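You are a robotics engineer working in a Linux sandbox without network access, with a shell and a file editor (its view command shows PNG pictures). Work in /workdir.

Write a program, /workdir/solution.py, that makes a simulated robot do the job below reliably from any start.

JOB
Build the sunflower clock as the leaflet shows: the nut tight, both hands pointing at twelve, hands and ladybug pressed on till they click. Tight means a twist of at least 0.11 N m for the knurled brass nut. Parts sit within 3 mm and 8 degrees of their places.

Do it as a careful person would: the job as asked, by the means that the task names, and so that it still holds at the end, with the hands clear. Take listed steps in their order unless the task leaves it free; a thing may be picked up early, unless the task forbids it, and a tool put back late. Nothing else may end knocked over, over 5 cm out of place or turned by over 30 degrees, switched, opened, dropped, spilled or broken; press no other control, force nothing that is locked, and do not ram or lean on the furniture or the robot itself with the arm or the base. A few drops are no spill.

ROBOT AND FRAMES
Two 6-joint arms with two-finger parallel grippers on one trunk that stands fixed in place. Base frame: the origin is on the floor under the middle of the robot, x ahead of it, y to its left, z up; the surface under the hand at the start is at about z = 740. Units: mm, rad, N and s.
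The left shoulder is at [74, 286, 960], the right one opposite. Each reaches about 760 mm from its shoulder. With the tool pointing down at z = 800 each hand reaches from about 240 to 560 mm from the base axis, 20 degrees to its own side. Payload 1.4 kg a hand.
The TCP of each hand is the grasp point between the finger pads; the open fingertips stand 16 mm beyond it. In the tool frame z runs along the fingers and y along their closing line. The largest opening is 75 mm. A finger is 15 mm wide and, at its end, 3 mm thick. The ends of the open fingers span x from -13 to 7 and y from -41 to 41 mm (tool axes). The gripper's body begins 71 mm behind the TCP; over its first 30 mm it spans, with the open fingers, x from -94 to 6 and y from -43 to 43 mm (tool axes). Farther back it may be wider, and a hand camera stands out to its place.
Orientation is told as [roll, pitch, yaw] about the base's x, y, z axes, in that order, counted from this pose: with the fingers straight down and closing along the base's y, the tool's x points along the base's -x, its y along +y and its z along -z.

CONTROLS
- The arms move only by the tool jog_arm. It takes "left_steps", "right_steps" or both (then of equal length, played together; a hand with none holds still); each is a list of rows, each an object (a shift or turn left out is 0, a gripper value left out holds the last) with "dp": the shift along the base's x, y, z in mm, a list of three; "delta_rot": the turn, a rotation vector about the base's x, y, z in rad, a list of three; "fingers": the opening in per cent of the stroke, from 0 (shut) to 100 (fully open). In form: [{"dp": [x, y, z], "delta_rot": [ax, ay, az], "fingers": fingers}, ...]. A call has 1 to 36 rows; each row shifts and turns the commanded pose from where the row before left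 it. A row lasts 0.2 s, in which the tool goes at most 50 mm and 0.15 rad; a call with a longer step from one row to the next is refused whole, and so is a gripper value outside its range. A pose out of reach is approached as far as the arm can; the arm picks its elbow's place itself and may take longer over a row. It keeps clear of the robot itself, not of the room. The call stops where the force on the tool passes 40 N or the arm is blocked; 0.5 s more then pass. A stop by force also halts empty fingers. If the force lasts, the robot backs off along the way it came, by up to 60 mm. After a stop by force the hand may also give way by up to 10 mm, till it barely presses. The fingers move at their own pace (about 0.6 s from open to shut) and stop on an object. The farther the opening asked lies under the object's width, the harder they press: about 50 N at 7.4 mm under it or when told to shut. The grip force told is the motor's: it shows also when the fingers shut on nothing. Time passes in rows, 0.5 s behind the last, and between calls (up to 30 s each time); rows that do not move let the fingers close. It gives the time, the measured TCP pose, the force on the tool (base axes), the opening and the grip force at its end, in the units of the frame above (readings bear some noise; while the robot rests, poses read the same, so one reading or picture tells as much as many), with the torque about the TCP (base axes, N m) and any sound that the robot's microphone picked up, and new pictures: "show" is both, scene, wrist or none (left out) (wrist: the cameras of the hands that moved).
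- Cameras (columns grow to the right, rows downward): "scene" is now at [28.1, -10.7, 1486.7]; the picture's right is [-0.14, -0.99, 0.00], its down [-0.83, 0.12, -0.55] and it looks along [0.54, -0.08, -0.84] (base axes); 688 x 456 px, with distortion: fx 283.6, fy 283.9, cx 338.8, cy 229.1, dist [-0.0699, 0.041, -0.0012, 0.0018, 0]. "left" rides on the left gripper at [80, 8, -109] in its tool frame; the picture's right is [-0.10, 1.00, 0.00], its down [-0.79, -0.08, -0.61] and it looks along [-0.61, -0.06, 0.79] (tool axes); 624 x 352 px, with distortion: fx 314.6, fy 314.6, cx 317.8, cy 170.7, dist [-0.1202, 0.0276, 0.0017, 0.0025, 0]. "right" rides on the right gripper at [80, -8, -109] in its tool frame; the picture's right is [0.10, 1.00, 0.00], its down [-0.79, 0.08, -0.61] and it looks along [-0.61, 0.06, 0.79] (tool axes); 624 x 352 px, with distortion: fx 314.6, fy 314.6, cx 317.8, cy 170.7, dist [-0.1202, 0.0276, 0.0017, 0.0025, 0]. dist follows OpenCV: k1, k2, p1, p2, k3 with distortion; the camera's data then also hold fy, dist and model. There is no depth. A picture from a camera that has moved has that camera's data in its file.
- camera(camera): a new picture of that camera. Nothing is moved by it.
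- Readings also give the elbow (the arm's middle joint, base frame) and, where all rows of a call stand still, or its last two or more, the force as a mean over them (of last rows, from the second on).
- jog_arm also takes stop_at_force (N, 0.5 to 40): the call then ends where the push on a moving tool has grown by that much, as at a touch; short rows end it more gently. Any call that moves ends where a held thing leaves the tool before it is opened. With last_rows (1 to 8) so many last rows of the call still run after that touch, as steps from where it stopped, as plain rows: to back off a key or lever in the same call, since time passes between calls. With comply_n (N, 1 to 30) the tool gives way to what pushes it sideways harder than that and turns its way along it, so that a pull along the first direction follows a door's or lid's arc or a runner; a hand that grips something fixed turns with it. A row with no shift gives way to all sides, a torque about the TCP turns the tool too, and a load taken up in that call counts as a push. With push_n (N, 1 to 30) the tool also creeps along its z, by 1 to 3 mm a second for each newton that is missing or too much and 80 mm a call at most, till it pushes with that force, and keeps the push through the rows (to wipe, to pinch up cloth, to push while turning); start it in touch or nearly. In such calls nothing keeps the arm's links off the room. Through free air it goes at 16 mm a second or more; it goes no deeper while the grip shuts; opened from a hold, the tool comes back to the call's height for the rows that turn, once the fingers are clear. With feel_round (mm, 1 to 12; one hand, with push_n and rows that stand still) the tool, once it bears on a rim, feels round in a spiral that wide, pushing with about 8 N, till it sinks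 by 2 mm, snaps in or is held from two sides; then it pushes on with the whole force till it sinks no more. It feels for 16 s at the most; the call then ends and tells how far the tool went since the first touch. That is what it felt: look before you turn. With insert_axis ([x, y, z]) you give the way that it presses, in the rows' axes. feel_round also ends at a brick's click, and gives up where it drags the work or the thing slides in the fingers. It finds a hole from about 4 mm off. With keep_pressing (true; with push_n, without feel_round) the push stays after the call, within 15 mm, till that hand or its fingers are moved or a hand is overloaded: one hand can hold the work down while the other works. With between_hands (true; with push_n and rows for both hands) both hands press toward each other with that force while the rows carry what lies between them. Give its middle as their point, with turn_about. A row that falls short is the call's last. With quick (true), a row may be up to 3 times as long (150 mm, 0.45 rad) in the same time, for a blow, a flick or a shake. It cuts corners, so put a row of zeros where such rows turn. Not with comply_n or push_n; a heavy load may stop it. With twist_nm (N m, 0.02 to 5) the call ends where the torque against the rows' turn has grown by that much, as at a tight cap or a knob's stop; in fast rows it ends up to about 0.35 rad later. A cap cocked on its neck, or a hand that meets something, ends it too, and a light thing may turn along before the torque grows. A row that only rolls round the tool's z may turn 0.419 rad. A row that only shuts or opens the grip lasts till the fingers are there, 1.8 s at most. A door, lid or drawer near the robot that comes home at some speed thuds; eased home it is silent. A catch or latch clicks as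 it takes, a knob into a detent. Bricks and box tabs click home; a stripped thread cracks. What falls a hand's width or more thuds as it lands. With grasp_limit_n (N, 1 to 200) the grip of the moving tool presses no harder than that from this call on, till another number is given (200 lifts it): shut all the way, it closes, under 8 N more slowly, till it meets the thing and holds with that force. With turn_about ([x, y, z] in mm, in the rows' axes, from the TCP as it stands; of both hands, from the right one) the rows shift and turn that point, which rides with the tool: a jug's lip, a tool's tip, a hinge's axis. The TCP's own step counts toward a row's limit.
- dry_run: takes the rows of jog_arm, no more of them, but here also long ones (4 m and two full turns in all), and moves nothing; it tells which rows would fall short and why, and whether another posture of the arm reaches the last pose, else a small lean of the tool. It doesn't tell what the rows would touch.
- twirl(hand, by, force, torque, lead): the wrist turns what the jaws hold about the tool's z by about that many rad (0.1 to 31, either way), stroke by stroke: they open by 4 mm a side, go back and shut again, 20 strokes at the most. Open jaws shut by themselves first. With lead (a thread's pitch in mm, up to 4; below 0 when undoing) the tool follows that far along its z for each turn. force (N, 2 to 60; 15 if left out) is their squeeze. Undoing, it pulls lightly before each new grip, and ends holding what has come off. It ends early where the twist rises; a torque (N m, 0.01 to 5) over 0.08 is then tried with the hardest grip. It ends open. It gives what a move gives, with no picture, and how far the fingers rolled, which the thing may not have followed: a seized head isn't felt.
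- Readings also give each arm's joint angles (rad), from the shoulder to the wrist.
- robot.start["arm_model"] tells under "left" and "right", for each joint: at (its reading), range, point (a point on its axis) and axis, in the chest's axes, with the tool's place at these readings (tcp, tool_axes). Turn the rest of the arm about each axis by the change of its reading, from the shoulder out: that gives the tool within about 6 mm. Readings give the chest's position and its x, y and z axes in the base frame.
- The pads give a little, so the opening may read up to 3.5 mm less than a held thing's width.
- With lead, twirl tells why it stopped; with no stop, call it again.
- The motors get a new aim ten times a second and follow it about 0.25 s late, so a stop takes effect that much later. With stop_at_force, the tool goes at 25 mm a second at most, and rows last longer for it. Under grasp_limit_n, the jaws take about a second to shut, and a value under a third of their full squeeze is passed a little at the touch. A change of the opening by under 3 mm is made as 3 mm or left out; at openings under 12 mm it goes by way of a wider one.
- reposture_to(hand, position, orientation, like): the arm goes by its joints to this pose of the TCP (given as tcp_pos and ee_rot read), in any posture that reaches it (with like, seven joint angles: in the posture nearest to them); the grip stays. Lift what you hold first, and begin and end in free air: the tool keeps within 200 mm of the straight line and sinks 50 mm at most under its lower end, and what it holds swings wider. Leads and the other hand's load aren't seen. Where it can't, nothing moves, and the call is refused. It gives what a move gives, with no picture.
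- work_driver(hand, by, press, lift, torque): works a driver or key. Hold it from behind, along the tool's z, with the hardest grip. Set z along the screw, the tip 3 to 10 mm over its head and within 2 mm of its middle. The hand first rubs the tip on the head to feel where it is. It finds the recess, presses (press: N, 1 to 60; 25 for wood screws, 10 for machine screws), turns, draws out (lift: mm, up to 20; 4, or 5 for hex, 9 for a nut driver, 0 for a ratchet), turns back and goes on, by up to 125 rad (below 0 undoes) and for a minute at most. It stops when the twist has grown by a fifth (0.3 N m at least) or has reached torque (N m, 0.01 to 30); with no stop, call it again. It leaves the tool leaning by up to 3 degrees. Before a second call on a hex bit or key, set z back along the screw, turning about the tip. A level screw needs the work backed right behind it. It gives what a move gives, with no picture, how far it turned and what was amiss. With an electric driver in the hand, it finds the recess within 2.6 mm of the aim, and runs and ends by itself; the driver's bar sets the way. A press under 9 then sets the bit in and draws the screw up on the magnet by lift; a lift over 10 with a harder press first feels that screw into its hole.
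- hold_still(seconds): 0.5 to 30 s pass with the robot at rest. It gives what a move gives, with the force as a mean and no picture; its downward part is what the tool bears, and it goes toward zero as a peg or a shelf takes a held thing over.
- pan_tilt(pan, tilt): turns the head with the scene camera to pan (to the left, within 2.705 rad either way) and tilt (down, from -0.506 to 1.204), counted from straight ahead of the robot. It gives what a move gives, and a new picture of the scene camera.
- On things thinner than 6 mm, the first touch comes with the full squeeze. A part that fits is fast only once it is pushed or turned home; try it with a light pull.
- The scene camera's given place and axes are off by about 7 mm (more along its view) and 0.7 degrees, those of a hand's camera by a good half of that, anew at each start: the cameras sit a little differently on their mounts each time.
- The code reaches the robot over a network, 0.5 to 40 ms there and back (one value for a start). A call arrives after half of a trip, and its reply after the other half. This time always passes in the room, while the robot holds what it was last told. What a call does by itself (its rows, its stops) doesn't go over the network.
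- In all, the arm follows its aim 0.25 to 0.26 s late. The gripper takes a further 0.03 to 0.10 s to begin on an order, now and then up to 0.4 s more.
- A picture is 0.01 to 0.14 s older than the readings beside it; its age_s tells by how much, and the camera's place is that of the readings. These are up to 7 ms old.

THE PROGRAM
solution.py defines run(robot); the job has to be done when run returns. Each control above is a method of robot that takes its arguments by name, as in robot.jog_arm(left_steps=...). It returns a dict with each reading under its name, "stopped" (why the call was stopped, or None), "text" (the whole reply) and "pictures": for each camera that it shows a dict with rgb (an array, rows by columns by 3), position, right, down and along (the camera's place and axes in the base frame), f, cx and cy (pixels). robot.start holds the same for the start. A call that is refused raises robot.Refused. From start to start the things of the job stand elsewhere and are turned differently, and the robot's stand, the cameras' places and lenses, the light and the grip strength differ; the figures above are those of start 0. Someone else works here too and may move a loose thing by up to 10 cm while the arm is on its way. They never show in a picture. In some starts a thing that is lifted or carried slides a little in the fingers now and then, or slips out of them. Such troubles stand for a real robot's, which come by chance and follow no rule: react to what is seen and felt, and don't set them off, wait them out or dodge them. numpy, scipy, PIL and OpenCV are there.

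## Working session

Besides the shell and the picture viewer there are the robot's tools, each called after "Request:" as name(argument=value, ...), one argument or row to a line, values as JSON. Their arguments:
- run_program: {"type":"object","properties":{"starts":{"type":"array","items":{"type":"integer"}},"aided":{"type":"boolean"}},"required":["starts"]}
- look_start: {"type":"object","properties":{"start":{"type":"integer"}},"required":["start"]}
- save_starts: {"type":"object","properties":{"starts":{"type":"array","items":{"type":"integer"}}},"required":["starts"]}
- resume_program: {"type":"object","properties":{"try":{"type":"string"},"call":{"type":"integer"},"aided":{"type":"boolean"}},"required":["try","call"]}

Start 0 reads:
t: 0.0
left_tcp_pos: [267.4, 59.7, 959.0]
left_ee_rot: [-0.002, -0.009, -0.002]
left_contact_force: [1.0, -0.5, 0.2]
left_moment: [0.01, -0.02, -0.02]
left_width: 75.0
left_grip_force: 0.0
left_joint angles: [0.766, 0.284, 0.0, 1.58, 1.269, 1.576, 0.764]
left_elbow: [127.9, 235.1, 1213.1]
right_tcp_pos: [342.5, -258.7, 958.6]
right_ee_rot: [0.007, -0.003, 0.0]
right_contact_force: [0.5, 0.3, -0.6]
right_moment: [0.05, -0.02, 0.01]
right_width: 75.0
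right_grip_force: 0.1
right_joint angles: [0.122, 0.215, 0.0, 1.67, 1.251, 1.564, 0.122]
right_elbow: [135.9, -291.0, 1218.2]
chest position: [0.2, -0.1, 959.8]
chest axes: [[1.0, 0.0, 0.0], [0.0, 1.0, 0.0], [0.0, 0.0, 1.0]]
head pan, tilt: [-0.145, 0.99]
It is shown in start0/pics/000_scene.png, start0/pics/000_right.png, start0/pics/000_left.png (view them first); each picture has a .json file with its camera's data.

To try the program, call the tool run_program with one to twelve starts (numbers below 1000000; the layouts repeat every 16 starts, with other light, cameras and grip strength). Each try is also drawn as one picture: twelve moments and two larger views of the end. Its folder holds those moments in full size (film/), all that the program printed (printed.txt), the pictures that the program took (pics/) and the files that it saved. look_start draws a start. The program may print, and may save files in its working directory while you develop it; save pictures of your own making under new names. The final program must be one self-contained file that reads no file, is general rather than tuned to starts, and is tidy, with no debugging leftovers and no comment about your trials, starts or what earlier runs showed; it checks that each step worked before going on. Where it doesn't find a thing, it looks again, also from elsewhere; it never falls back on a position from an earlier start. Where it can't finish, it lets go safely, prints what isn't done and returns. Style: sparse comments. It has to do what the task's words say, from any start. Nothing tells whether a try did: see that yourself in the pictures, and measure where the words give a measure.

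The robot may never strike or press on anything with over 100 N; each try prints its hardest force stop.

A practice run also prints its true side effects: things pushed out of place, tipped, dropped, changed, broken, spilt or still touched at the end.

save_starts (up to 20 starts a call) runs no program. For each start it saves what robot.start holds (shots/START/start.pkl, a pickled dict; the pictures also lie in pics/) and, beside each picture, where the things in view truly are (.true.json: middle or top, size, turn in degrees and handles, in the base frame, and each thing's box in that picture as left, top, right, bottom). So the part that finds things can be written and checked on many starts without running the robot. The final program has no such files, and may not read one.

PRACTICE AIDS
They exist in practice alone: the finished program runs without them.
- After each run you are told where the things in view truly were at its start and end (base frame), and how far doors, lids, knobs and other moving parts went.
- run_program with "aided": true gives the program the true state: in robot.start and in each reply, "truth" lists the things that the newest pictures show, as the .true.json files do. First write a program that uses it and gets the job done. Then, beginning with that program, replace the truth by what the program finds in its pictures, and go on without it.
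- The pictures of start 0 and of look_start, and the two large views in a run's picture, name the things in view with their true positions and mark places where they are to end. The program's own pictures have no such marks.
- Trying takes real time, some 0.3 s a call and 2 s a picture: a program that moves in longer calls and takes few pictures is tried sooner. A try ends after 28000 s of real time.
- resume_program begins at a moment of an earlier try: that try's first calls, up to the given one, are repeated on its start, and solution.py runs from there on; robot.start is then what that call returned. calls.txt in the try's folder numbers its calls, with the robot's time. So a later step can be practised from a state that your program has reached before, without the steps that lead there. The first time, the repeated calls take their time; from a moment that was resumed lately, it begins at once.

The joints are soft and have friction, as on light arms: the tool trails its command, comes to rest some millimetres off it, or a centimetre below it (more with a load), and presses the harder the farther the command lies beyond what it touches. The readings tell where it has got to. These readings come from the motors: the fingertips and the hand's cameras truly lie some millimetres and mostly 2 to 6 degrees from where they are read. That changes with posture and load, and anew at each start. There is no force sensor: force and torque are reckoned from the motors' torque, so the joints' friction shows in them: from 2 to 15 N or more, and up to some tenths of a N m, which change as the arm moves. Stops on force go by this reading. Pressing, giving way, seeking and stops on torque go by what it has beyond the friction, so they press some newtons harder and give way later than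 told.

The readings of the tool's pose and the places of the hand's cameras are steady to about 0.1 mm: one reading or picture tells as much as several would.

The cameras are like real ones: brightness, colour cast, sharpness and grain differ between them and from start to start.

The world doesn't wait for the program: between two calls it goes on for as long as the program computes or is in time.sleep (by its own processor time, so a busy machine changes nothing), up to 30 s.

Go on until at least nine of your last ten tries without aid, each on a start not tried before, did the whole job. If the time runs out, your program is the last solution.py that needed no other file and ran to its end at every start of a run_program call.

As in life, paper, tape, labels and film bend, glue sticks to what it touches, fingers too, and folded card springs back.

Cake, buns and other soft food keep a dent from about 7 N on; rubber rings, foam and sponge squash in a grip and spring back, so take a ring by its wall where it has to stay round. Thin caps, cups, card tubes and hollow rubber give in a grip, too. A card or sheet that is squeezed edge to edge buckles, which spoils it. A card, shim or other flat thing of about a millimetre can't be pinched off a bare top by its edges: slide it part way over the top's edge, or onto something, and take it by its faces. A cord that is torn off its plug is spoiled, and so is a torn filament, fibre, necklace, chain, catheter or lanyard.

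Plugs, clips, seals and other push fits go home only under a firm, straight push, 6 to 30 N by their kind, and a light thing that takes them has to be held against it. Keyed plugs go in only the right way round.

```bash
cd /workdir; ls -laR . | head -50; cat start0/pics/*.json; nproc; python3 --version
```

```text
.:
total 16
drwxr-xr-x  4 agent agent 4096 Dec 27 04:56 .
drwxr-xr-x 22 root  root  4096 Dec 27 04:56 ..
drwxr-xr-x  2 agent agent 4096 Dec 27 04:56 pics
drwxr-xr-x  3 agent agent 4096 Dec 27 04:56 start0

./pics:
total 8
drwxr-xr-x 2 agent agent 4096 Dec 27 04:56 .
drwxr-xr-x 4 agent agent 4096 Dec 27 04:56 ..

./start0:
total 12
drwxr-xr-x 3 agent agent 4096 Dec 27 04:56 .
drwxr-xr-x 4 agent agent 4096 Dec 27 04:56 ..
drwxr-xr-x 2 agent agent 4096 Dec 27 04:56 pics

./start0/pics:
total 1132
drwxr-xr-x 2 agent agent   4096 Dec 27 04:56 .
drwxr-xr-x 3 agent agent   4096 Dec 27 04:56 ..
-rw-r--r-- 1 agent agent    275 Jan  1  1970 000_left.json
-rw-r--r-- 1 agent agent 286511 Jan  1  1970 000_left.png
-rw-r--r-- 1 agent agent    272 Jan  1  1970 000_right.json
-rw-r--r-- 1 agent agent 343431 Jan  1  1970 000_right.png
-rw-r--r-- 1 agent agent    272 Jan  1  1970 000_scene.json
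-rw-r--r-- 1 agent agent 507811 Jan  1  1970 000_scene.png
{"position": [186.2, 67.6, 1067.2], "right": [0.1007, 0.9949, -0.0011], "down": [0.7807, -0.0783, 0.6201], "along": [0.6168, -0.0633, -0.7845], "f": 314.6, "cx": 317.8, "cy": 170.7, "fy": 314.6, "dist": [-0.1202, 0.0276, 0.0017, 0.0025, 0], "model": "radial", "age_s": 0.111}{"position": [262.3, -266.5, 1067.3], "right": [-0.0968, 0.9953, 0.0052], "down": [0.7842, 0.073, 0.6162], "along": [0.6129, 0.0637, -0.7876], "f": 314.6, "cx": 317.8, "cy": 170.7, "fy": 314.6, "dist": [-0.1202, 0.0276, 0.0017, 0.0025, 0], "model": "radial", "age_s": 0.1}{"position": [28.1, -10.7, 1486.7], "right": [-0.1436, -0.9896, 0.0], "down": [-0.8269, 0.12, -0.5494], "along": [0.5437, -0.0789, -0.8356], "f": 283.6, "cx": 338.8, "cy": 229.1, "fy": 283.9, "dist": [-0.0699, 0.041, -0.0012, 0.0018, 0], "model": "radial", "age_s": 0.097}2
Python 3.13.15
```

View /workdir/start0/pics/000_scene.png

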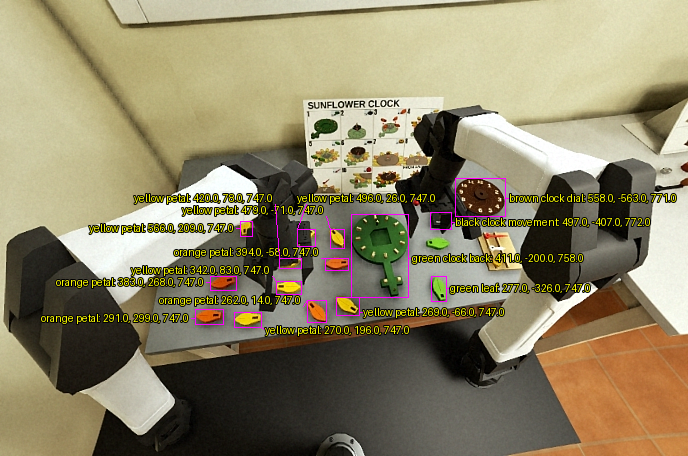

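View /workdir/start0/pics/000_right.png

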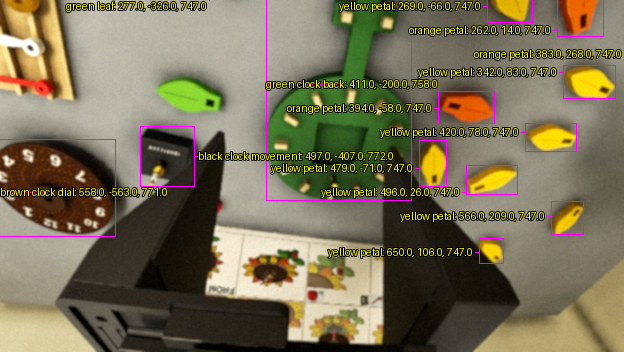

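View /workdir/start0/pics/000_left.png

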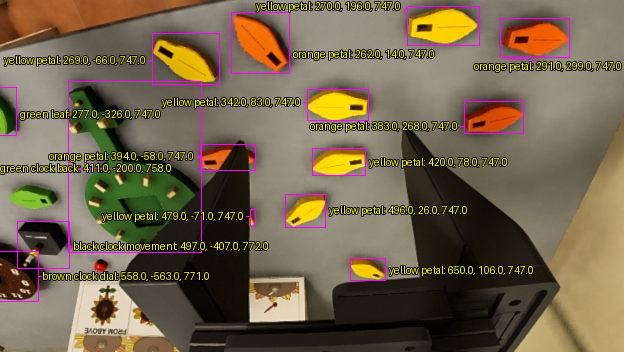

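Request:
save_starts(
  starts=[0,1,2,3,4,5,6,7,8,9,10,11,12,13,14,15],
)

```text
shots/0: start.pkl, pics/000_scene.true.json, pics/000_right.true.json, pics/000_left.true.json
shots/1: start.pkl, pics/000_scene.true.json, pics/000_right.true.json, pics/000_left.true.json
shots/2: start.pkl, pics/000_scene.true.json, pics/000_right.true.json, pics/000_left.true.json
shots/3: start.pkl, pics/000_scene.true.json, pics/000_right.true.json, pics/000_left.true.json
shots/4: start.pkl, pics/000_scene.true.json, pics/000_right.true.json, pics/000_left.true.json
shots/5: start.pkl, pics/000_scene.true.json, pics/000_right.true.json, pics/000_left.true.json
shots/6: start.pkl, pics/000_scene.true.json, pics/000_right.true.json, pics/000_left.true.json
shots/7: start.pkl, pics/000_scene.true.json, pics/000_right.true.json, pics/000_left.true.json
shots/8: start.pkl, pics/000_scene.true.json, pics/000_right.true.json, pics/000_left.true.json
shots/9: start.pkl, pics/000_scene.true.json, pics/000_right.true.json, pics/000_left.true.json
shots/10: start.pkl, pics/000_scene.true.json, pics/000_right.true.json, pics/000_left.true.json
shots/11: start.pkl, pics/000_scene.true.json, pics/000_right.true.json, pics/000_left.true.json
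shots/12: start.pkl, pics/000_scene.true.json, pics/000_right.true.json, pics/000_left.true.json
shots/13: start.pkl, pics/000_scene.true.json, pics/000_right.true.json, pics/000_left.true.json
shots/14: start.pkl, pics/000_scene.true.json, pics/000_right.true.json, pics/000_left.true.json
shots/15: start.pkl, pics/000_scene.true.json, pics/000_right.true.json, pics/000_left.true.json
```

Request:
look_start(
  start=1,
)

```text
t: 0.0
left_tcp_pos: [304.4, 390.0, 957.7]
left_ee_rot: [0.009, 0.002, 0.005]
left_contact_force: [0.1, 0.5, 0.6]
left_moment: [0.02, 0.0, -0.03]
left_width: 74.9
left_grip_force: 0.0
left_joint angles: [-0.298, 0.117, 0.0, 1.791, 1.234, 1.58, -0.293]
left_elbow: [109.0, 315.0, 1222.1]
right_tcp_pos: [371.7, -298.7, 958.7]
right_ee_rot: [0.007, 0.0, -0.002]
right_contact_force: [-1.1, 0.0, 0.3]
right_moment: [-0.02, 0.01, 0.02]
right_width: 74.9
right_grip_force: 0.0
right_joint angles: [0.0, 0.323, 0.0, 1.534, 1.285, 1.564, 0.002]
right_elbow: [164.0, -300.2, 1210.0]
chest position: [0.3, 0.1, 959.9]
chest axes: [[1.0, 0.0, 0.0], [0.0, 1.0, 0.0], [0.0, 0.0, 1.0]]
head pan, tilt: [-0.246, 0.972]
pictures: runs/002_start1/pics/000_scene.png, runs/002_start1/pics/000_right.png, runs/002_start1/pics/000_left.png
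```

```bash
cd /workdir; ls -R shots/0 runs; cat shots/0/pics/000_scene.true.json; echo; cat shots/0/pics/000_right.true.json; python3 -c "
import pickle
d=pickle.load(open('shots/0/start.pkl','rb'))
for k,v in d.items():
    if k=='pictures':
        for c,p in v.items():
            print(c,{a:(b if a!='rgb' else b.shape) for a,b in p.items()})
    else: print(k,v)
"
```

```text
runs:
002_start1

runs/002_start1:
pics

runs/002_start1/pics:
000_left.json
000_left.png
000_right.json
000_right.png
000_scene.json
000_scene.png

shots/0:
pics
start.pkl

shots/0/pics:
000_left.json
000_left.png
000_left.true.json
000_right.json
000_right.png
000_right.true.json
000_scene.json
000_scene.png
000_scene.true.json
{"time_s": 0.0, "things": [{"name": "green clock back", "centre": [411.0, -200.0, 758.0], "size": [172.0, 270.0, 37.0], "yaw": -90.0, "tilt": 0, "foot_top_z": [740.0, 777.0], "box": [351, 214, 408, 297]}, {"name": "black clock movement", "centre": [497.0, -407.0, 772.0], "size": [56.0, 56.0, 64.0], "yaw": -102.0, "tilt": 0, "foot_top_z": [740.0, 804.0], "box": [430, 212, 451, 229]}, {"name": "orange petal", "centre": [262.0, 14.0, 747.0], "size": [66.0, 33.0, 15.0], "yaw": -147.0, "tilt": 0, "foot_top_z": [740.0, 755.0], "box": [307, 300, 326, 322]}, {"name": "yellow petal", "centre": [269.0, -66.0, 747.0], "size": [66.0, 33.0, 15.0], "yaw": 47.0, "tilt": 0, "foot_top_z": [740.0, 755.0], "box": [336, 297, 359, 315]}, {"name": "yellow petal", "centre": [270.0, 196.0, 747.0], "size": [66.0, 33.0, 15.0], "yaw": 86.0, "tilt": 0, "foot_top_z": [740.0, 755.0], "box": [234, 312, 261, 327]}, {"name": "orange petal", "centre": [394.0, -58.0, 747.0], "size": [66.0, 33.0, 15.0], "yaw": 84.0, "tilt": 0, "foot_top_z": [740.0, 755.0], "box": [325, 258, 348, 270]}, {"name": "yellow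 petal", "centre": [342.0, 83.0, 747.0], "size": [66.0, 33.0, 15.0], "yaw": -99.0, "tilt": 0, "foot_top_z": [740.0, 755.0], "box": [276, 281, 301, 294]}, {"name": "yellow petal", "centre": [650.0, 106.0, 747.0], "size": [66.0, 33.0, 15.0], "yaw": -130.0, "tilt": 0, "foot_top_z": [740.0, 755.0]}, {"name": "orange petal", "centre": [291.0, 299.0, 747.0], "size": [66.0, 33.0, 15.0], "yaw": 85.0, "tilt": 0, "foot_top_z": [740.0, 755.0], "box": [195, 309, 223, 324]}, {"name": "yellow petal", "centre": [479.0, -71.0, 747.0], "size": [66.0, 33.0, 15.0], "yaw": -159.0, "tilt": 0, "foot_top_z": [740.0, 755.0], "box": [330, 229, 344, 248]}, {"name": "yellow petal", "centre": [566.0, 209.0, 747.0], "size": [66.0, 33.0, 15.0], "yaw": -1.0, "tilt": 0, "foot_top_z": [740.0, 755.0], "box": [240, 221, 252, 236]}, {"name": "orange petal", "centre": [383.0, 268.0, 747.0], "size": [66.0, 33.0, 15.0], "yaw": 97.0, "tilt": 0, "foot_top_z": [740.0, 755.0], "box": [210, 276, 236, 290]}, {"name": "yellow petal", "centre": [496.0, 26.0, 747.0], "size": [66.0, 33.0, 15.0], "yaw": 123.0, "tilt": 0, "foot_top_z": [740.0, 755.0], "box": [297, 229, 315, 246]}, {"name": "yellow petal", "centre": [420.0, 78.0, 747.0], "size": [66.0, 33.0, 15.0], "yaw": -87.0, "tilt": 0, "foot_top_z": [740.0, 755.0], "box": [279, 258, 301, 268]}, {"name": "brown clock dial", "centre": [558.0, -563.0, 771.0], "size": [156.0, 156.0, 15.0], "yaw": -114.0, "tilt": 0, "foot_top_z": [764.0, 779.0], "box": [455, 178, 505, 216]}, {"name": "green leaf", "centre": [277.0, -326.0, 747.0], "size": [68.0, 36.0, 15.0], "yaw": -2.0, "tilt": 0, "foot_top_z": [740.0, 755.0], "box": [431, 276, 446, 301]}]}
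{"time_s": 0.0, "things": [{"name": "green clock back", "centre": [411.0, -200.0, 758.0], "size": [172.0, 270.0, 37.0], "yaw": -90.0, "tilt": 0, "foot_top_z": [740.0, 777.0], "box": [266, -28, 411, 200]}, {"name": "black clock movement", "centre": [497.0, -407.0, 772.0], "size": [56.0, 56.0, 64.0], "yaw": -102.0, "tilt": 0, "foot_top_z": [740.0, 804.0], "box": [140, 126, 194, 186]}, {"name": "orange petal", "centre": [262.0, 14.0, 747.0], "size": [66.0, 33.0, 15.0], "yaw": -147.0, "tilt": 0, "foot_top_z": [740.0, 755.0], "box": [557, -17, 603, 36]}, {"name": "yellow petal", "centre": [269.0, -66.0, 747.0], "size": [66.0, 33.0, 15.0], "yaw": 47.0, "tilt": 0, "foot_top_z": [740.0, 755.0], "box": [487, -23, 532, 22]}, {"name": "yellow petal", "centre": [270.0, 196.0, 747.0], "size": [66.0, 33.0, 15.0], "yaw": 86.0, "tilt": 0, "foot_top_z": [740.0, 755.0]}, {"name": "orange petal", "centre": [394.0, -58.0, 747.0], "size": [66.0, 33.0, 15.0], "yaw": 84.0, "tilt": 0, "foot_top_z": [740.0, 755.0], "box": [438, 91, 494, 123]}, {"name": "yellow petal", "centre": [342.0, 83.0, 747.0], "size": [66.0, 33.0, 15.0], "yaw": -99.0, "tilt": 0, "foot_top_z": [740.0, 755.0], "box": [563, 65, 615, 98]}, {"name": "yellow petal", "centre": [650.0, 106.0, 747.0], "size": [66.0, 33.0, 15.0], "yaw": -130.0, "tilt": 0, "foot_top_z": [740.0, 755.0], "box": [479, 238, 503, 263]}, {"name": "orange petal", "centre": [291.0, 299.0, 747.0], "size": [66.0, 33.0, 15.0], "yaw": 85.0, "tilt": 0, "foot_top_z": [740.0, 755.0]}, {"name": "yellow petal", "centre": [479.0, -71.0, 747.0], "size": [66.0, 33.0, 15.0], "yaw": -159.0, "tilt": 0, "foot_top_z": [740.0, 755.0], "box": [419, 140, 446, 186]}, {"name": "yellow petal", "centre": [566.0, 209.0, 747.0], "size": [66.0, 33.0, 15.0], "yaw": -1.0, "tilt": 0, "foot_top_z":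 [740.0, 755.0], "box": [551, 201, 583, 234]}, {"name": "orange petal", "centre": [383.0, 268.0, 747.0], "size": [66.0, 33.0, 15.0], "yaw": 97.0, "tilt": 0, "foot_top_z": [740.0, 755.0], "box": [647, 126, 652, 134]}, {"name": "yellow petal", "centre": [496.0, 26.0, 747.0], "size": [66.0, 33.0, 15.0], "yaw": 123.0, "tilt": 0, "foot_top_z": [740.0, 755.0], "box": [466, 165, 517, 194]}, {"name": "yellow petal", "centre": [420.0, 78.0, 747.0], "size": [66.0, 33.0, 15.0], "yaw": -87.0, "tilt": 0, "foot_top_z": [740.0, 755.0], "box": [525, 123, 576, 151]}, {"name": "brown clock dial", "centre": [558.0, -563.0, 771.0], "size": [156.0, 156.0, 15.0], "yaw": -114.0, "tilt": 0, "foot_top_z": [764.0, 779.0], "box": [-9, 139, 115, 236]}, {"name": "green leaf", "centre": [277.0, -326.0, 747.0], "size": [68.0, 36.0, 15.0], "yaw": -2.0, "tilt": 0, "foot_top_z": [740.0, 755.0], "box": [213, -27, 248, -3]}]}stopped None
text t: 0.0
left_tcp_pos: [267.4, 59.7, 959.0]
left_ee_rot: [-0.002, -0.009, -0.002]
left_contact_force: [1.0, -0.5, 0.2]
left_moment: [0.01, -0.02, -0.02]
left_width: 75.0
left_grip_force: 0.0
left_joint angles: [0.766, 0.284, 0.0, 1.58, 1.269, 1.576, 0.764]
left_elbow: [127.9, 235.1, 1213.1]
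right_tcp_pos: [342.5, -258.7, 958.6]
right_ee_rot: [0.007, -0.003, 0.0]
right_contact_force: [0.5, 0.3, -0.6]
right_moment: [0.05, -0.02, 0.01]
right_width: 75.0
right_grip_force: 0.1
right_joint angles: [0.122, 0.215, 0.0, 1.67, 1.251, 1.564, 0.122]
right_elbow: [135.9, -291.0, 1218.2]
chest position: [0.2, -0.1, 959.8]
chest axes: [[1.0, 0.0, 0.0], [0.0, 1.0, 0.0], [0.0, 0.0, 1.0]]
head pan, tilt: [-0.145, 0.99]
t 0.0
left_tcp_pos [267.4, 59.7, 959.0]
left_ee_rot [-0.002, -0.009, -0.002]
left_contact_force [1.0, -0.5, 0.2]
left_moment [0.01, -0.02, -0.02]
left_width 75.0
left_grip_force 0.0
left_joint angles [0.766, 0.284, 0.0, 1.58, 1.269, 1.576, 0.764]
left_elbow [127.9, 235.1, 1213.1]
right_tcp_pos [342.5, -258.7, 958.6]
right_ee_rot [0.007, -0.003, 0.0]
right_contact_force [0.5, 0.3, -0.6]
right_moment [0.05, -0.02, 0.01]
right_width 75.0
right_grip_force 0.1
right_joint angles [0.122, 0.215, 0.0, 1.67, 1.251, 1.564, 0.122]
right_elbow [135.9, -291.0, 1218.2]
chest position [0.2, -0.1, 959.8]
chest axes [[1.0, 0.0, 0.0], [0.0, 1.0, 0.0], [0.0, 0.0, 1.0]]
head pan, tilt [-0.145, 0.99]
scene {'position': array([  28.1,  -10.7, 1486.7]), 'right': array([-0.1436, -0.9896,  0.    ]), 'down': array([-0.8269,  0.12  , -0.5494]), 'along': array([ 0.5437, -0.0789, -0.8356]), 'f': 283.6, 'cx': 338.8, 'cy': 229.1, 'fy': 283.9, 'dist': array([-0.0699,  0.041 , -0.0012,  0.0018,  0.    ]), 'model': 'radial', 'age_s': 0.097, 'rgb': (456, 688, 3)}
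right {'position': array([ 262.3, -266.5, 1067.3]), 'right': array([-0.0968,  0.9953,  0.0052]), 'down': array([0.7842, 0.073 , 0.6162]), 'along': array([ 0.6129,  0.0637, -0.7876]), 'f': 314.6, 'cx': 317.8, 'cy': 170.7, 'fy': 314.6, 'dist': array([-0.1202,  0.0276,  0.0017,  0.0025,  0.    ]), 'model': 'radial', 'age_s': 0.1, 'rgb': (352, 624, 3)}
left {'position': array([ 186.2,   67.6, 1067.2]), 'right': array([ 0.1007,  0.9949, -0.0011]), 'down': array([ 0.7807, -0.0783,  0.6201]), 'along': array([ 0.6168, -0.0633, -0.7845]), 'f': 314.6, 'cx': 317.8, 'cy': 170.7, 'fy': 314.6, 'dist': array([-0.1202,  0.0276,  0.0017,  0.0025,  0.    ]), 'model': 'radial', 'age_s': 0.111, 'rgb': (352, 624, 3)}
arm_model {'left': {'at': [0.76585, 0.28536, 0.0, 1.57952, 1.26973, 1.57638, 0.76376], 'range': [[-2.58309, 3.01942], [-1.53589, 2.05949], [0.0, 0.0], [0.03491, 3.05433], [-1.53589, 1.53589], [0.03491, 3.10669], [-2.05949, 2.05949]], 'point': [[60.0, 300.0, -40.9], [74.4, 286.1, 0.0], [74.4, 286.1, 0.0], [128.0, 234.6, 253.3], [309.5, 60.0, 239.7], [338.4, 32.3, 166.0], [310.2, 59.6, 130.4]], 'axis': [[0.0, 0.0, -1.0], [0.6932, 0.7208, 0.0], [0.0, 0.0, 0.0], [0.6932, 0.7208, 0.0], [0.6932, 0.7208, 0.0], [0.7208, -0.6931, 0.0071], [-0.0089, 0.0009, 1.0]], 'slides': [False, False, False, False, False, False, False], 'tcp': [267.4, 59.6, -0.9], 'tool_axes': [[-1.0, 0.002, -0.0089], [0.0021, 1.0, -0.0009], [0.0089, -0.0009, -1.0]]}, 'right': {'at': [0.12287, 0.21537, 0.0, 1.67011, 1.25158, 1.56451, 0.12252], 'range': [[-2.58309, 3.01942], [-1.53589, 2.05949], [0.0, 0.0], [0.03491, 3.05433], [-1.53589, 1.53589], [0.03491, 3.10669], [-2.05949, 2.05949]], 'point': [[60.0, -300.0, -40.9], [79.8, -297.5, 0.0], [79.8, -297.5, 0.0], [135.8, -290.6, 257.9], [385.5, -259.8, 239.2], [425.0, -254.9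, 165.3], [385.9, -259.5, 129.9]], 'axis': [[0.0, 0.0, 1.0], [-0.1225, 0.9925, 0.0], [0.0, 0.0, 0.0], [-0.1225, 0.9925, 0.0], [-0.1225, 0.9925, 0.0], [-0.9925, -0.1225, -0.0047], [0.0038, 0.0068, -1.0]], 'slides': [False, False, False, False, False, False, False], 'tcp': [342.5, -258.7, -1.3], 'tool_axes': [[-1.0, -0.0003, -0.0038], [-0.0003, 1.0, 0.0068], [0.0038, 0.0068, -1.0]]}}
```

View /workdir/runs/002_start1/pics/000_scene.png

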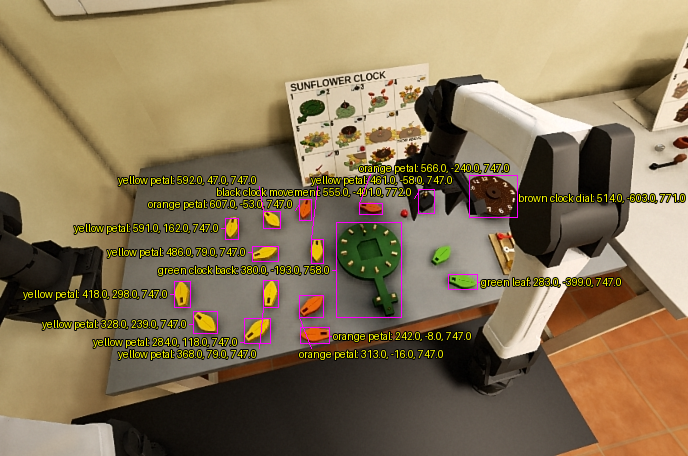

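```bash
cd /workdir; mkdir -p dev view; cat > dev/mont.py <<'E'
import pickle, numpy as np, cv2
ims=[]
for s in range(16):
    d=pickle.load(open(f'shots/{s}/start.pkl','rb'))
    im=d['pictures']['scene']['rgb'][:,:,::-1].copy()
    cv2.putText(im,str(s),(5,25),0,0.9,(0,0,255),2)
    ims.append(im)
    print(s,d['left_tcp_pos'],d['right_tcp_pos'],d['head pan, tilt'],d['chest position'])
for k in range(4):
    a=ims[4*k:4*k+4]
    cv2.imwrite(f'view/m{k}.png',np.vstack([np.hstack(a[:2]),np.hstack(a[2:])]))
E
python3 dev/mont.py
```

```text
0 [267.4, 59.7, 959.0] [342.5, -258.7, 958.6] [-0.145, 0.99] [0.2, -0.1, 959.8]
1 [304.4, 390.0, 957.7] [371.7, -298.7, 958.7] [-0.246, 0.972] [0.3, 0.1, 959.9]
2 [304.1, 133.6, 979.9] [250.8, -103.2, 1016.0] [0.105, 0.977] [0.0, 0.1, 960.0]
3 [267.1, 51.7, 959.6] [291.4, -265.1, 981.2] [-0.279, 1.103] [-0.2, 0.0, 960.1]
4 [305.5, 134.1, 959.1] [277.3, -443.3, 957.2] [0.192, 1.11] [0.1, -0.0, 960.0]
5 [322.7, 226.6, 1014.5] [286.4, -425.9, 955.2] [0.082, 1.012] [0.1, 0.0, 960.0]
6 [270.5, 450.5, 985.1] [349.3, -181.9, 959.0] [-0.161, 1.037] [0.1, 0.1, 960.2]
7 [307.5, 127.4, 1012.3] [346.3, -187.1, 958.8] [-0.009, 1.031] [-0.0, 0.0, 960.0]
8 [375.6, 199.1, 959.2] [278.3, -439.6, 958.0] [-0.103, 0.986] [0.1, 0.2, 960.0]
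9 [301.3, 142.3, 1002.9] [255.7, -470.3, 958.6] [-0.091, 1.009] [-0.2, -0.2, 960.0]
10 [303.6, 141.5, 959.1] [257.5, -469.8, 1004.0] [-0.009, 1.044] [0.1, -0.0, 959.8]
11 [310.4, 124.1, 993.3] [252.9, -471.2, 1020.9] [-0.072, 1.0] [-0.2, 0.0, 960.1]
12 [262.1, 459.8, 994.9] [315.2, -109.3, 960.6] [0.063, 1.059] [0.1, 0.1, 960.0]
13 [304.1, 137.4, 959.3] [253.4, -473.3, 958.0] [0.059, 1.131] [0.1, -0.1, 960.0]
14 [286.8, 426.9, 957.2] [320.2, -230.7, 1008.8] [-0.134, 1.073] [-0.1, 0.1, 959.8]
15 [270.9, 450.2, 1000.5] [253.0, -474.3, 958.4] [-0.201, 1.016] [-0.0, -0.2, 959.9]
```

View /workdir/view/m0.png

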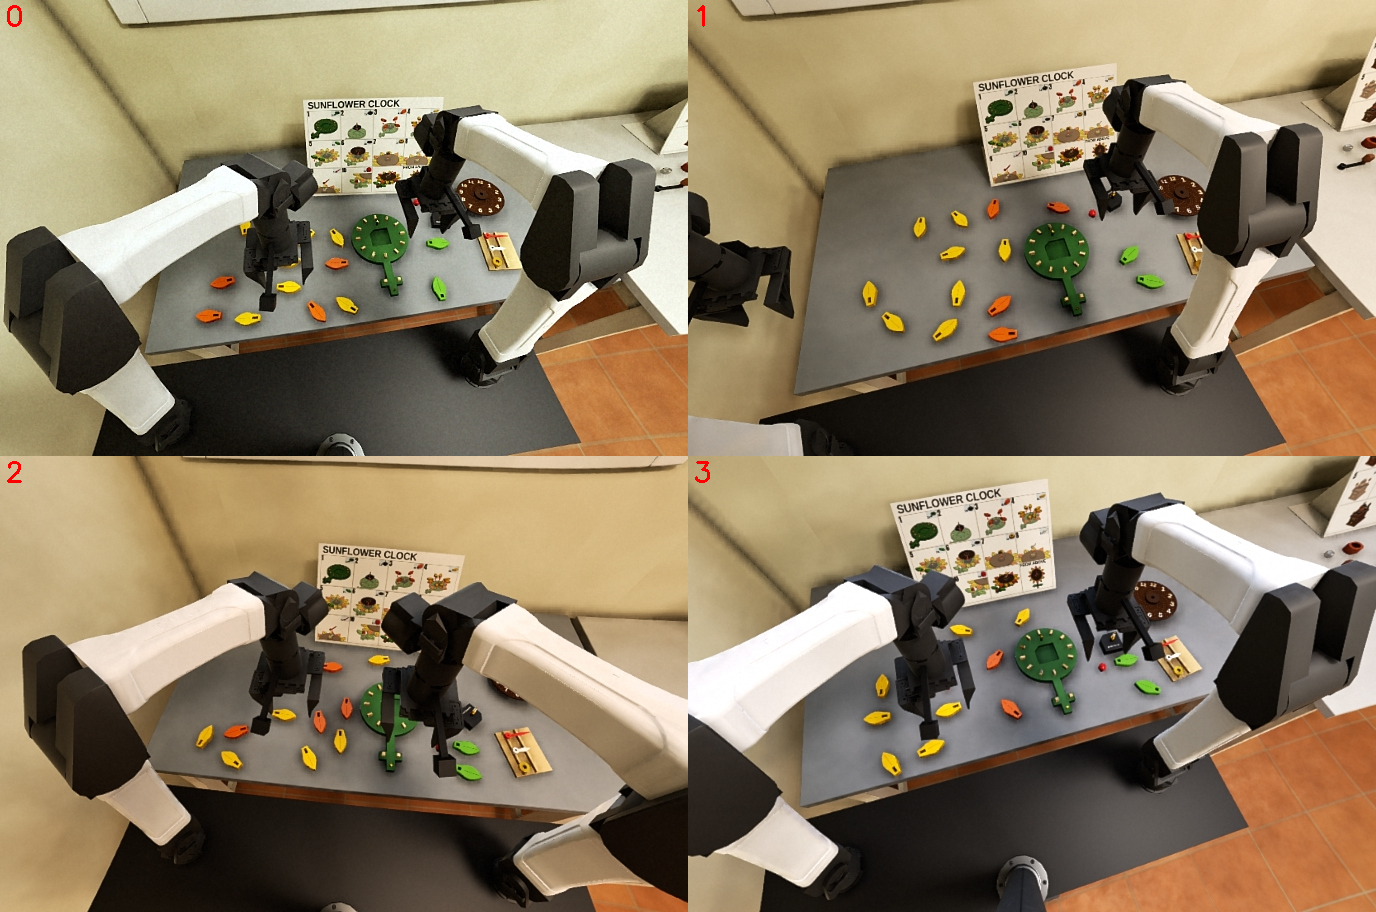

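View /workdir/view/m1.png

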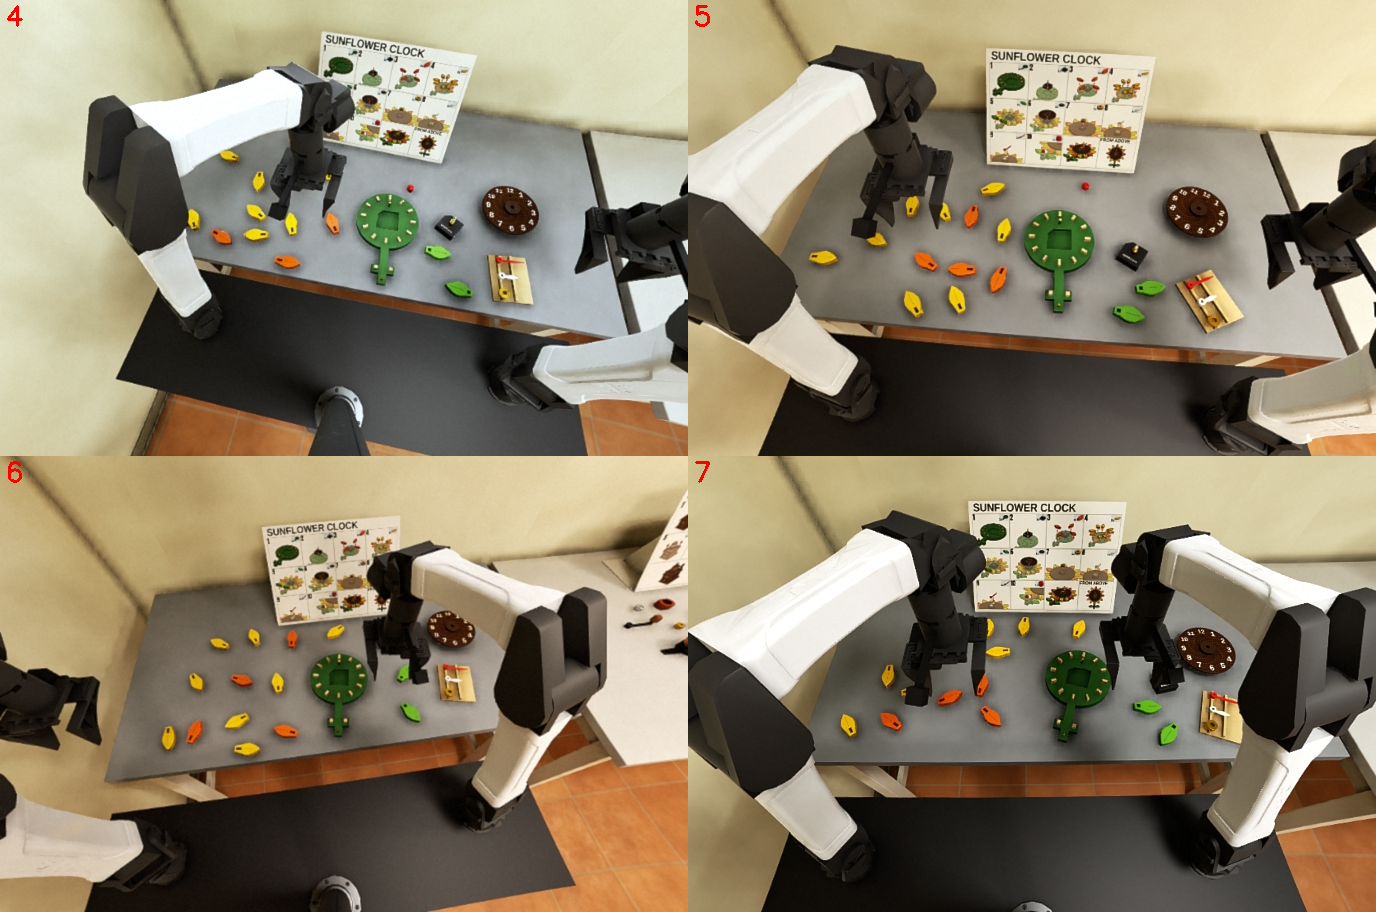

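View /workdir/view/m2.png

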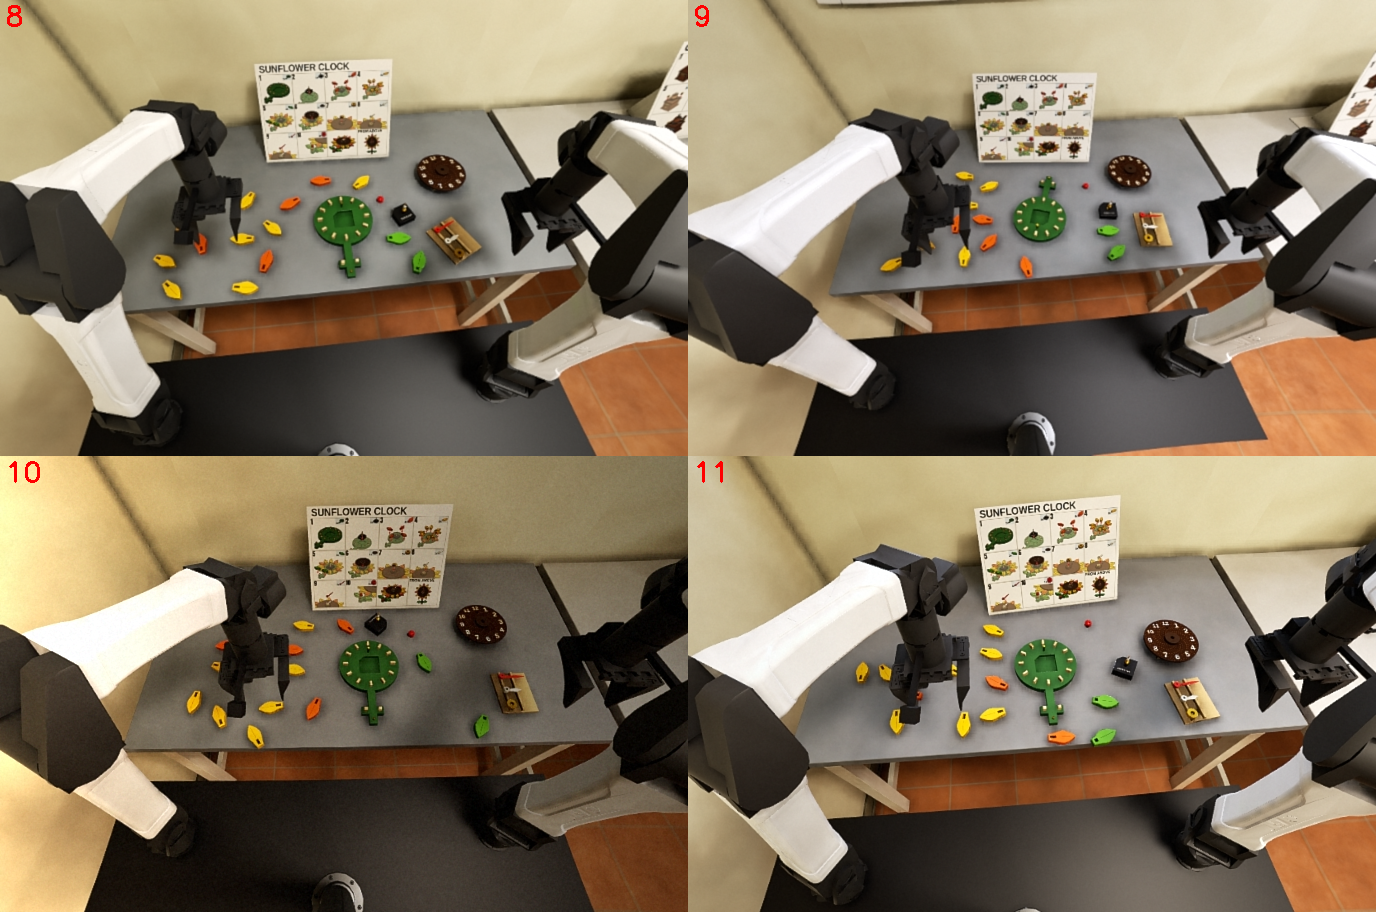

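View /workdir/view/m3.png

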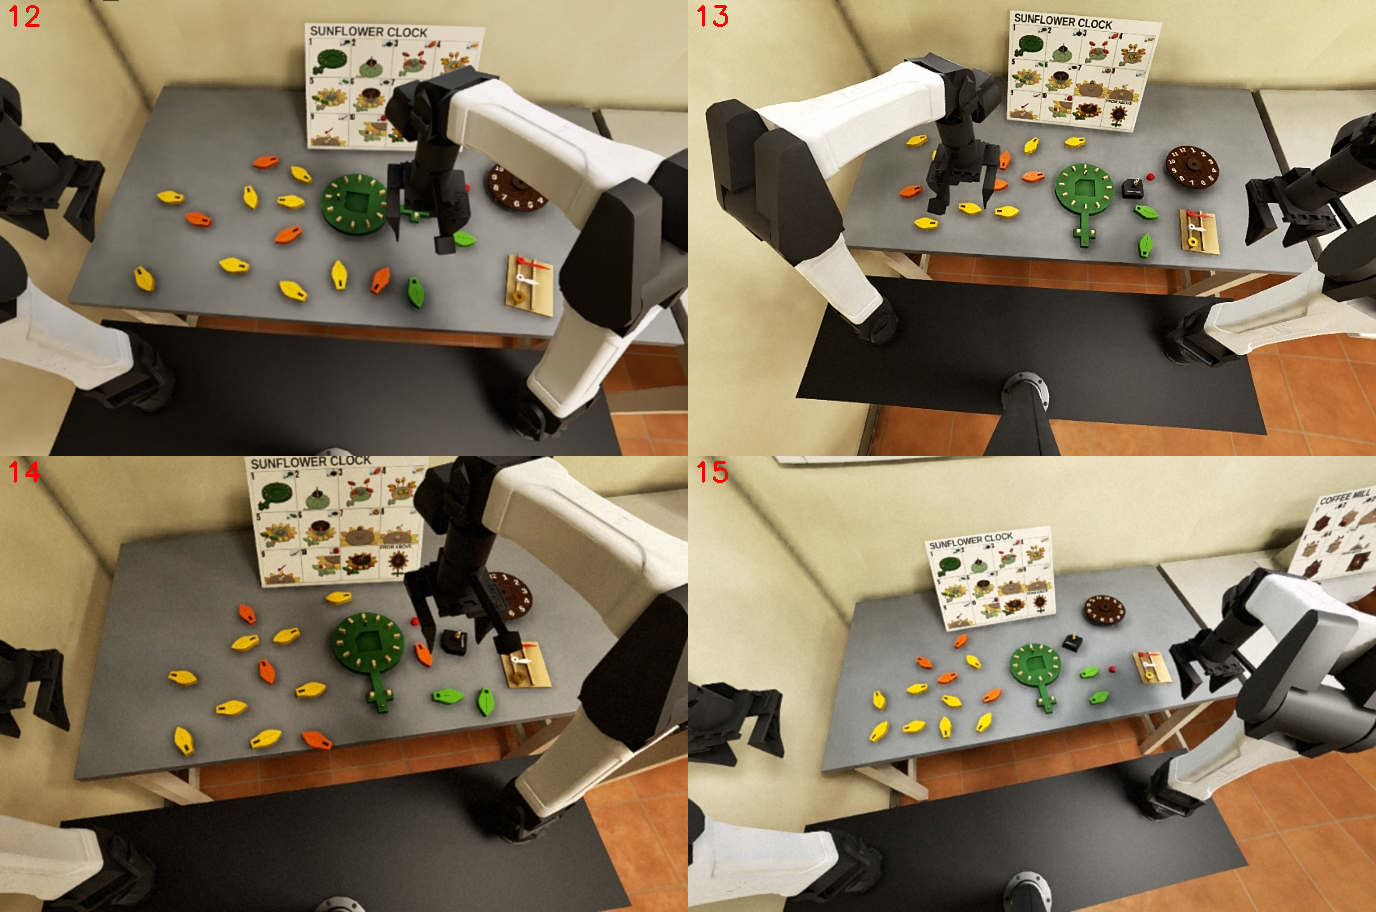

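```bash
cd /workdir; python3 - <<'E'
import json,glob
for s in range(16):
    names={}
    for c in ['scene','left','right']:
        for t in json.load(open(f'shots/{s}/pics/000_{c}.true.json'))['things']:
            names[(t['name'],tuple(t['centre']))]=t
    print(s,[(k[0][-8:],k[1][:2],t['yaw']) for k,t in names.items() if 'petal' not in k[0]])
    ps=[k[1][:2] for k in names if 'petal' in k[0]]
    print('    ',len(ps),ps)
    for k,t in names.items():
        if set(t)-{'name','centre','size','yaw','tilt','foot_top_z','box'}: print(t)
E
python3 -c "
import cv2,scipy,numpy;print(cv2.__version__,scipy.__version__,numpy.__version__)"; free -g; pip list 2>/dev/null
```

```text
0 [('ock back', (411.0, -200.0), -90.0), ('movement', (497.0, -407.0), -102.0), ('ock dial', (558.0, -563.0), -114.0), ('een leaf', (277.0, -326.0), -2.0)]
     12 [(262.0, 14.0), (269.0, -66.0), (270.0, 196.0), (394.0, -58.0), (342.0, 83.0), (650.0, 106.0), (291.0, 299.0), (479.0, -71.0), (566.0, 209.0), (383.0, 268.0), (496.0, 26.0), (420.0, 78.0)]
1 [('ock back', (380.0, -193.0), -90.0), ('movement', (555.0, -401.0), 110.0), ('ock dial', (514.0, -603.0), -96.0), ('een leaf', (283.0, -399.0), -115.0)]
     12 [(313.0, -16.0), (418.0, 298.0), (368.0, 79.0), (607.0, -53.0), (284.0, 118.0), (461.0, -58.0), (566.0, -240.0), (486.0, 79.0), (328.0, 239.0), (242.0, -8.0), (591.0, 162.0), (592.0, 47.0)]
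2 [('ock back', (411.0, -100.0), -90.0), ('movement', (450.0, -322.0), 133.0), ('ock dial', (589.0, -478.0), -101.0), ('een leaf', (290.0, -297.0), -107.0)]
     12 [(396.0, 95.0), (345.0, 33.0), (322.0, 400.0), (344.0, 320.0), (266.0, 311.0), (290.0, 109.0), (589.0, 83.0), (581.0, -240.0), (409.0, 197.0), (447.0, 24.0), (575.0, 224.0), (631.0, -63.0)]
3 [('ock back', (405.0, -208.0), -89.0), ('movement', (438.0, -396.0), -90.0), ('ock dial', (544.0, -575.0), -122.0), ('een leaf', (281.0, -438.0), 52.0)]
     12 [(322.0, -70.0), (645.0, 156.0), (263.0, 241.0), (475.0, -64.0), (274.0, 141.0), (389.0, 265.0), (550.0, 101.0), (601.0, 7.0), (479.0, 246.0), (451.0, 89.0), (362.0, 84.0), (599.0, -181.0)]
4 [('ock back', (377.0, -47.0), -88.0), ('movement', (440.0, -216.0), -123.0), ('ock dial', (521.0, -382.0), -91.0), ('een leaf', (266.0, -247.0), 80.0), ('een leaf', (357.0, -190.0), -94.0)]
     11 [(254.0, 196.0), (380.0, 326.0), (483.0, 350.0), (287.0, 393.0), (312.0, 303.0), (324.0, 495.0), (389.0, 104.0), (558.0, 475.0), (509.0, 241.0), (364.0, 215.0), (561.0, 154.0)]
5 [('ock back', (409.0, -36.0), -89.0), ('movement', (428.0, -211.0), -122.0), ('ock dial', (562.0, -387.0), -123.0), ('een leaf', (281.0, -194.0), -102.0)]
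     12 [(341.0, 104.0), (524.0, 273.0), (362.0, 538.0), (359.0, 193.0), (268.0, 289.0), (424.0, 426.0), (374.0, 285.0), (535.0, 357.0), (287.0, 191.0), (510.0, 193.0), (605.0, 150.0), (476.0, 105.0)]
6 [('ock back', (441.0, -76.0), -99.0), ('movement', (614.0, -254.0), 96.0), ('ock dial', (618.0, -476.0), -99.0), ('een leaf', (347.0, -267.0), -150.0)]
     12 [(341.0, 84.0), (363.0, 402.0), (677.0, 286.0), (375.0, 333.0), (304.0, 187.0), (389.0, 218.0), (523.0, 206.0), (690.0, 172.0), (535.0, 344.0), (662.0, 47.0), (499.0, 100.0), (671.0, -96.0)]
7 [('ock back', (446.0, -117.0), -107.0), ('movement', (478.0, -354.0), -77.0), ('ock dial', (570.0, -491.0), -93.0), ('een leaf', (329.0, -335.0), 138.0)]
     12 [(382.0, 92.0), (587.0, 260.0), (362.0, 447.0), (475.0, 122.0), (458.0, 296.0), (670.0, 116.0), (372.0, 343.0), (581.0, 83.0), (506.0, 376.0), (437.0, 201.0), (663.0, -150.0), (674.0, 11.0)]
8 [('ock back', (485.0, -78.0), -90.0), ('movement', (531.0, -255.0), -69.0), ('ock dial', (675.0, -415.0), -80.0), ('een leaf', (375.0, -266.0), -25.0)]
     12 [(612.0, 78.0), (526.0, 129.0), (360.0, 391.0), (497.0, 335.0), (638.0, 210.0), (535.0, 398.0), (422.0, 146.0), (499.0, 217.0), (349.0, 199.0), (695.0, -22.0), (449.0, 427.0), (675.0, -154.0)]
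9 [('ock back', (570.0, -98.0), 73.0), ('movement', (530.0, -312.0), -98.0), ('ock dial', (688.0, -430.0), -80.0), ('een leaf', (377.0, -304.0), -56.0), ('een leaf', (454.0, -296.0), -93.0)]
     11 [(355.0, -25.0), (395.0, 380.0), (405.0, 159.0), (447.0, 83.0), (458.0, 287.0), (534.0, 104.0), (597.0, 154.0), (736.0, 171.0), (525.0, 189.0), (651.0, 310.0), (676.0, 80.0)]
10 [('ock back', (461.0, -100.0), -90.0), ('movement', (663.0, -135.0), 135.0), ('ock dial', (649.0, -461.0), -86.0), ('een leaf', (313.0, -383.0), 152.0)]
     12 [(374.0, 59.0), (381.0, 174.0), (400.0, 390.0), (593.0, 331.0), (300.0, 208.0), (357.0, 311.0), (661.0, -34.0), (500.0, 119.0), (511.0, 328.0), (571.0, 127.0), (531.0, 232.0), (664.0, 97.0)]
11 [('ock back', (511.0, -100.0), -90.0), ('movement', (530.0, -318.0), -119.0), ('ock dial', (604.0, -471.0), -92.0), ('een leaf', (331.0, -219.0), -68.0)]
     12 [(339.0, -115.0), (392.0, 124.0), (413.0, 295.0), (490.0, 271.0), (415.0, 52.0), (576.0, 414.0), (511.0, 39.0), (698.0, 43.0), (566.0, 344.0), (670.0, 240.0), (566.0, 169.0), (610.0, 49.0)]
12 [('ock back', (509.0, -62.0), -5.0), ('movement', (518.0, -255.0), -96.0), ('ock dial', (587.0, -419.0), -106.0), ('een leaf', (293.0, -151.0), -170.0)]
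     12 [(318.0, -75.0), (280.0, 445.0), (281.0, 114.0), (414.0, 142.0), (323.0, 16.0), (499.0, 452.0), (627.0, 231.0), (507.0, 146.0), (329.0, 253.0), (442.0, 365.0), (512.0, 248.0), (592.0, 134.0)]
13 [('ock back', (440.0, -137.0), -91.0), ('movement', (496.0, -278.0), -91.0), ('ock dial', (578.0, -463.0), -71.0), ('een leaf', (318.0, -299.0), -15.0)]
     12 [(485.0, 120.0), (401.0, 187.0), (639.0, 399.0), (521.0, 15.0), (347.0, 305.0), (398.0, 81.0), (577.0, 105.0), (662.0, -111.0), (570.0, 313.0), (448.0, 372.0), (612.0, 223.0), (637.0, 27.0)]
14 [('ock back', (461.0, -150.0), -90.0), ('movement', (480.0, -355.0), -20.0), ('ock dial', (596.0, -513.0), -88.0), ('een leaf', (317.0, -380.0), 162.0)]
     12 [(283.0, 1.0), (382.0, 176.0), (302.0, 104.0), (457.0, -274.0), (321.0, 279.0), (475.0, 288.0), (462.0, 94.0), (556.0, 44.0), (402.0, -1.0), (639.0, 137.0), (550.0, 144.0), (658.0, -99.0)]
15 [('ock back', (505.0, -150.0), -89.0), ('movement', (620.0, -298.0), -130.0), ('ock dial', (747.0, -462.0), -119.0), ('een leaf', (391.0, -318.0), -71.0)]
     12 [(634.0, 219.0), (377.0, 43.0), (407.0, 350.0), (463.0, 7.0), (383.0, 157.0), (402.0, 247.0), (708.0, 89.0), (607.0, 55.0), (533.0, 242.0), (556.0, 144.0), (514.0, 361.0), (466.0, 134.0)]
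4.12.0 1.16.1 2.3.5
               total        used        free      shared  buff/cache   available
Mem:               3           0           3           0           0           3
Swap:              0           0           0
```

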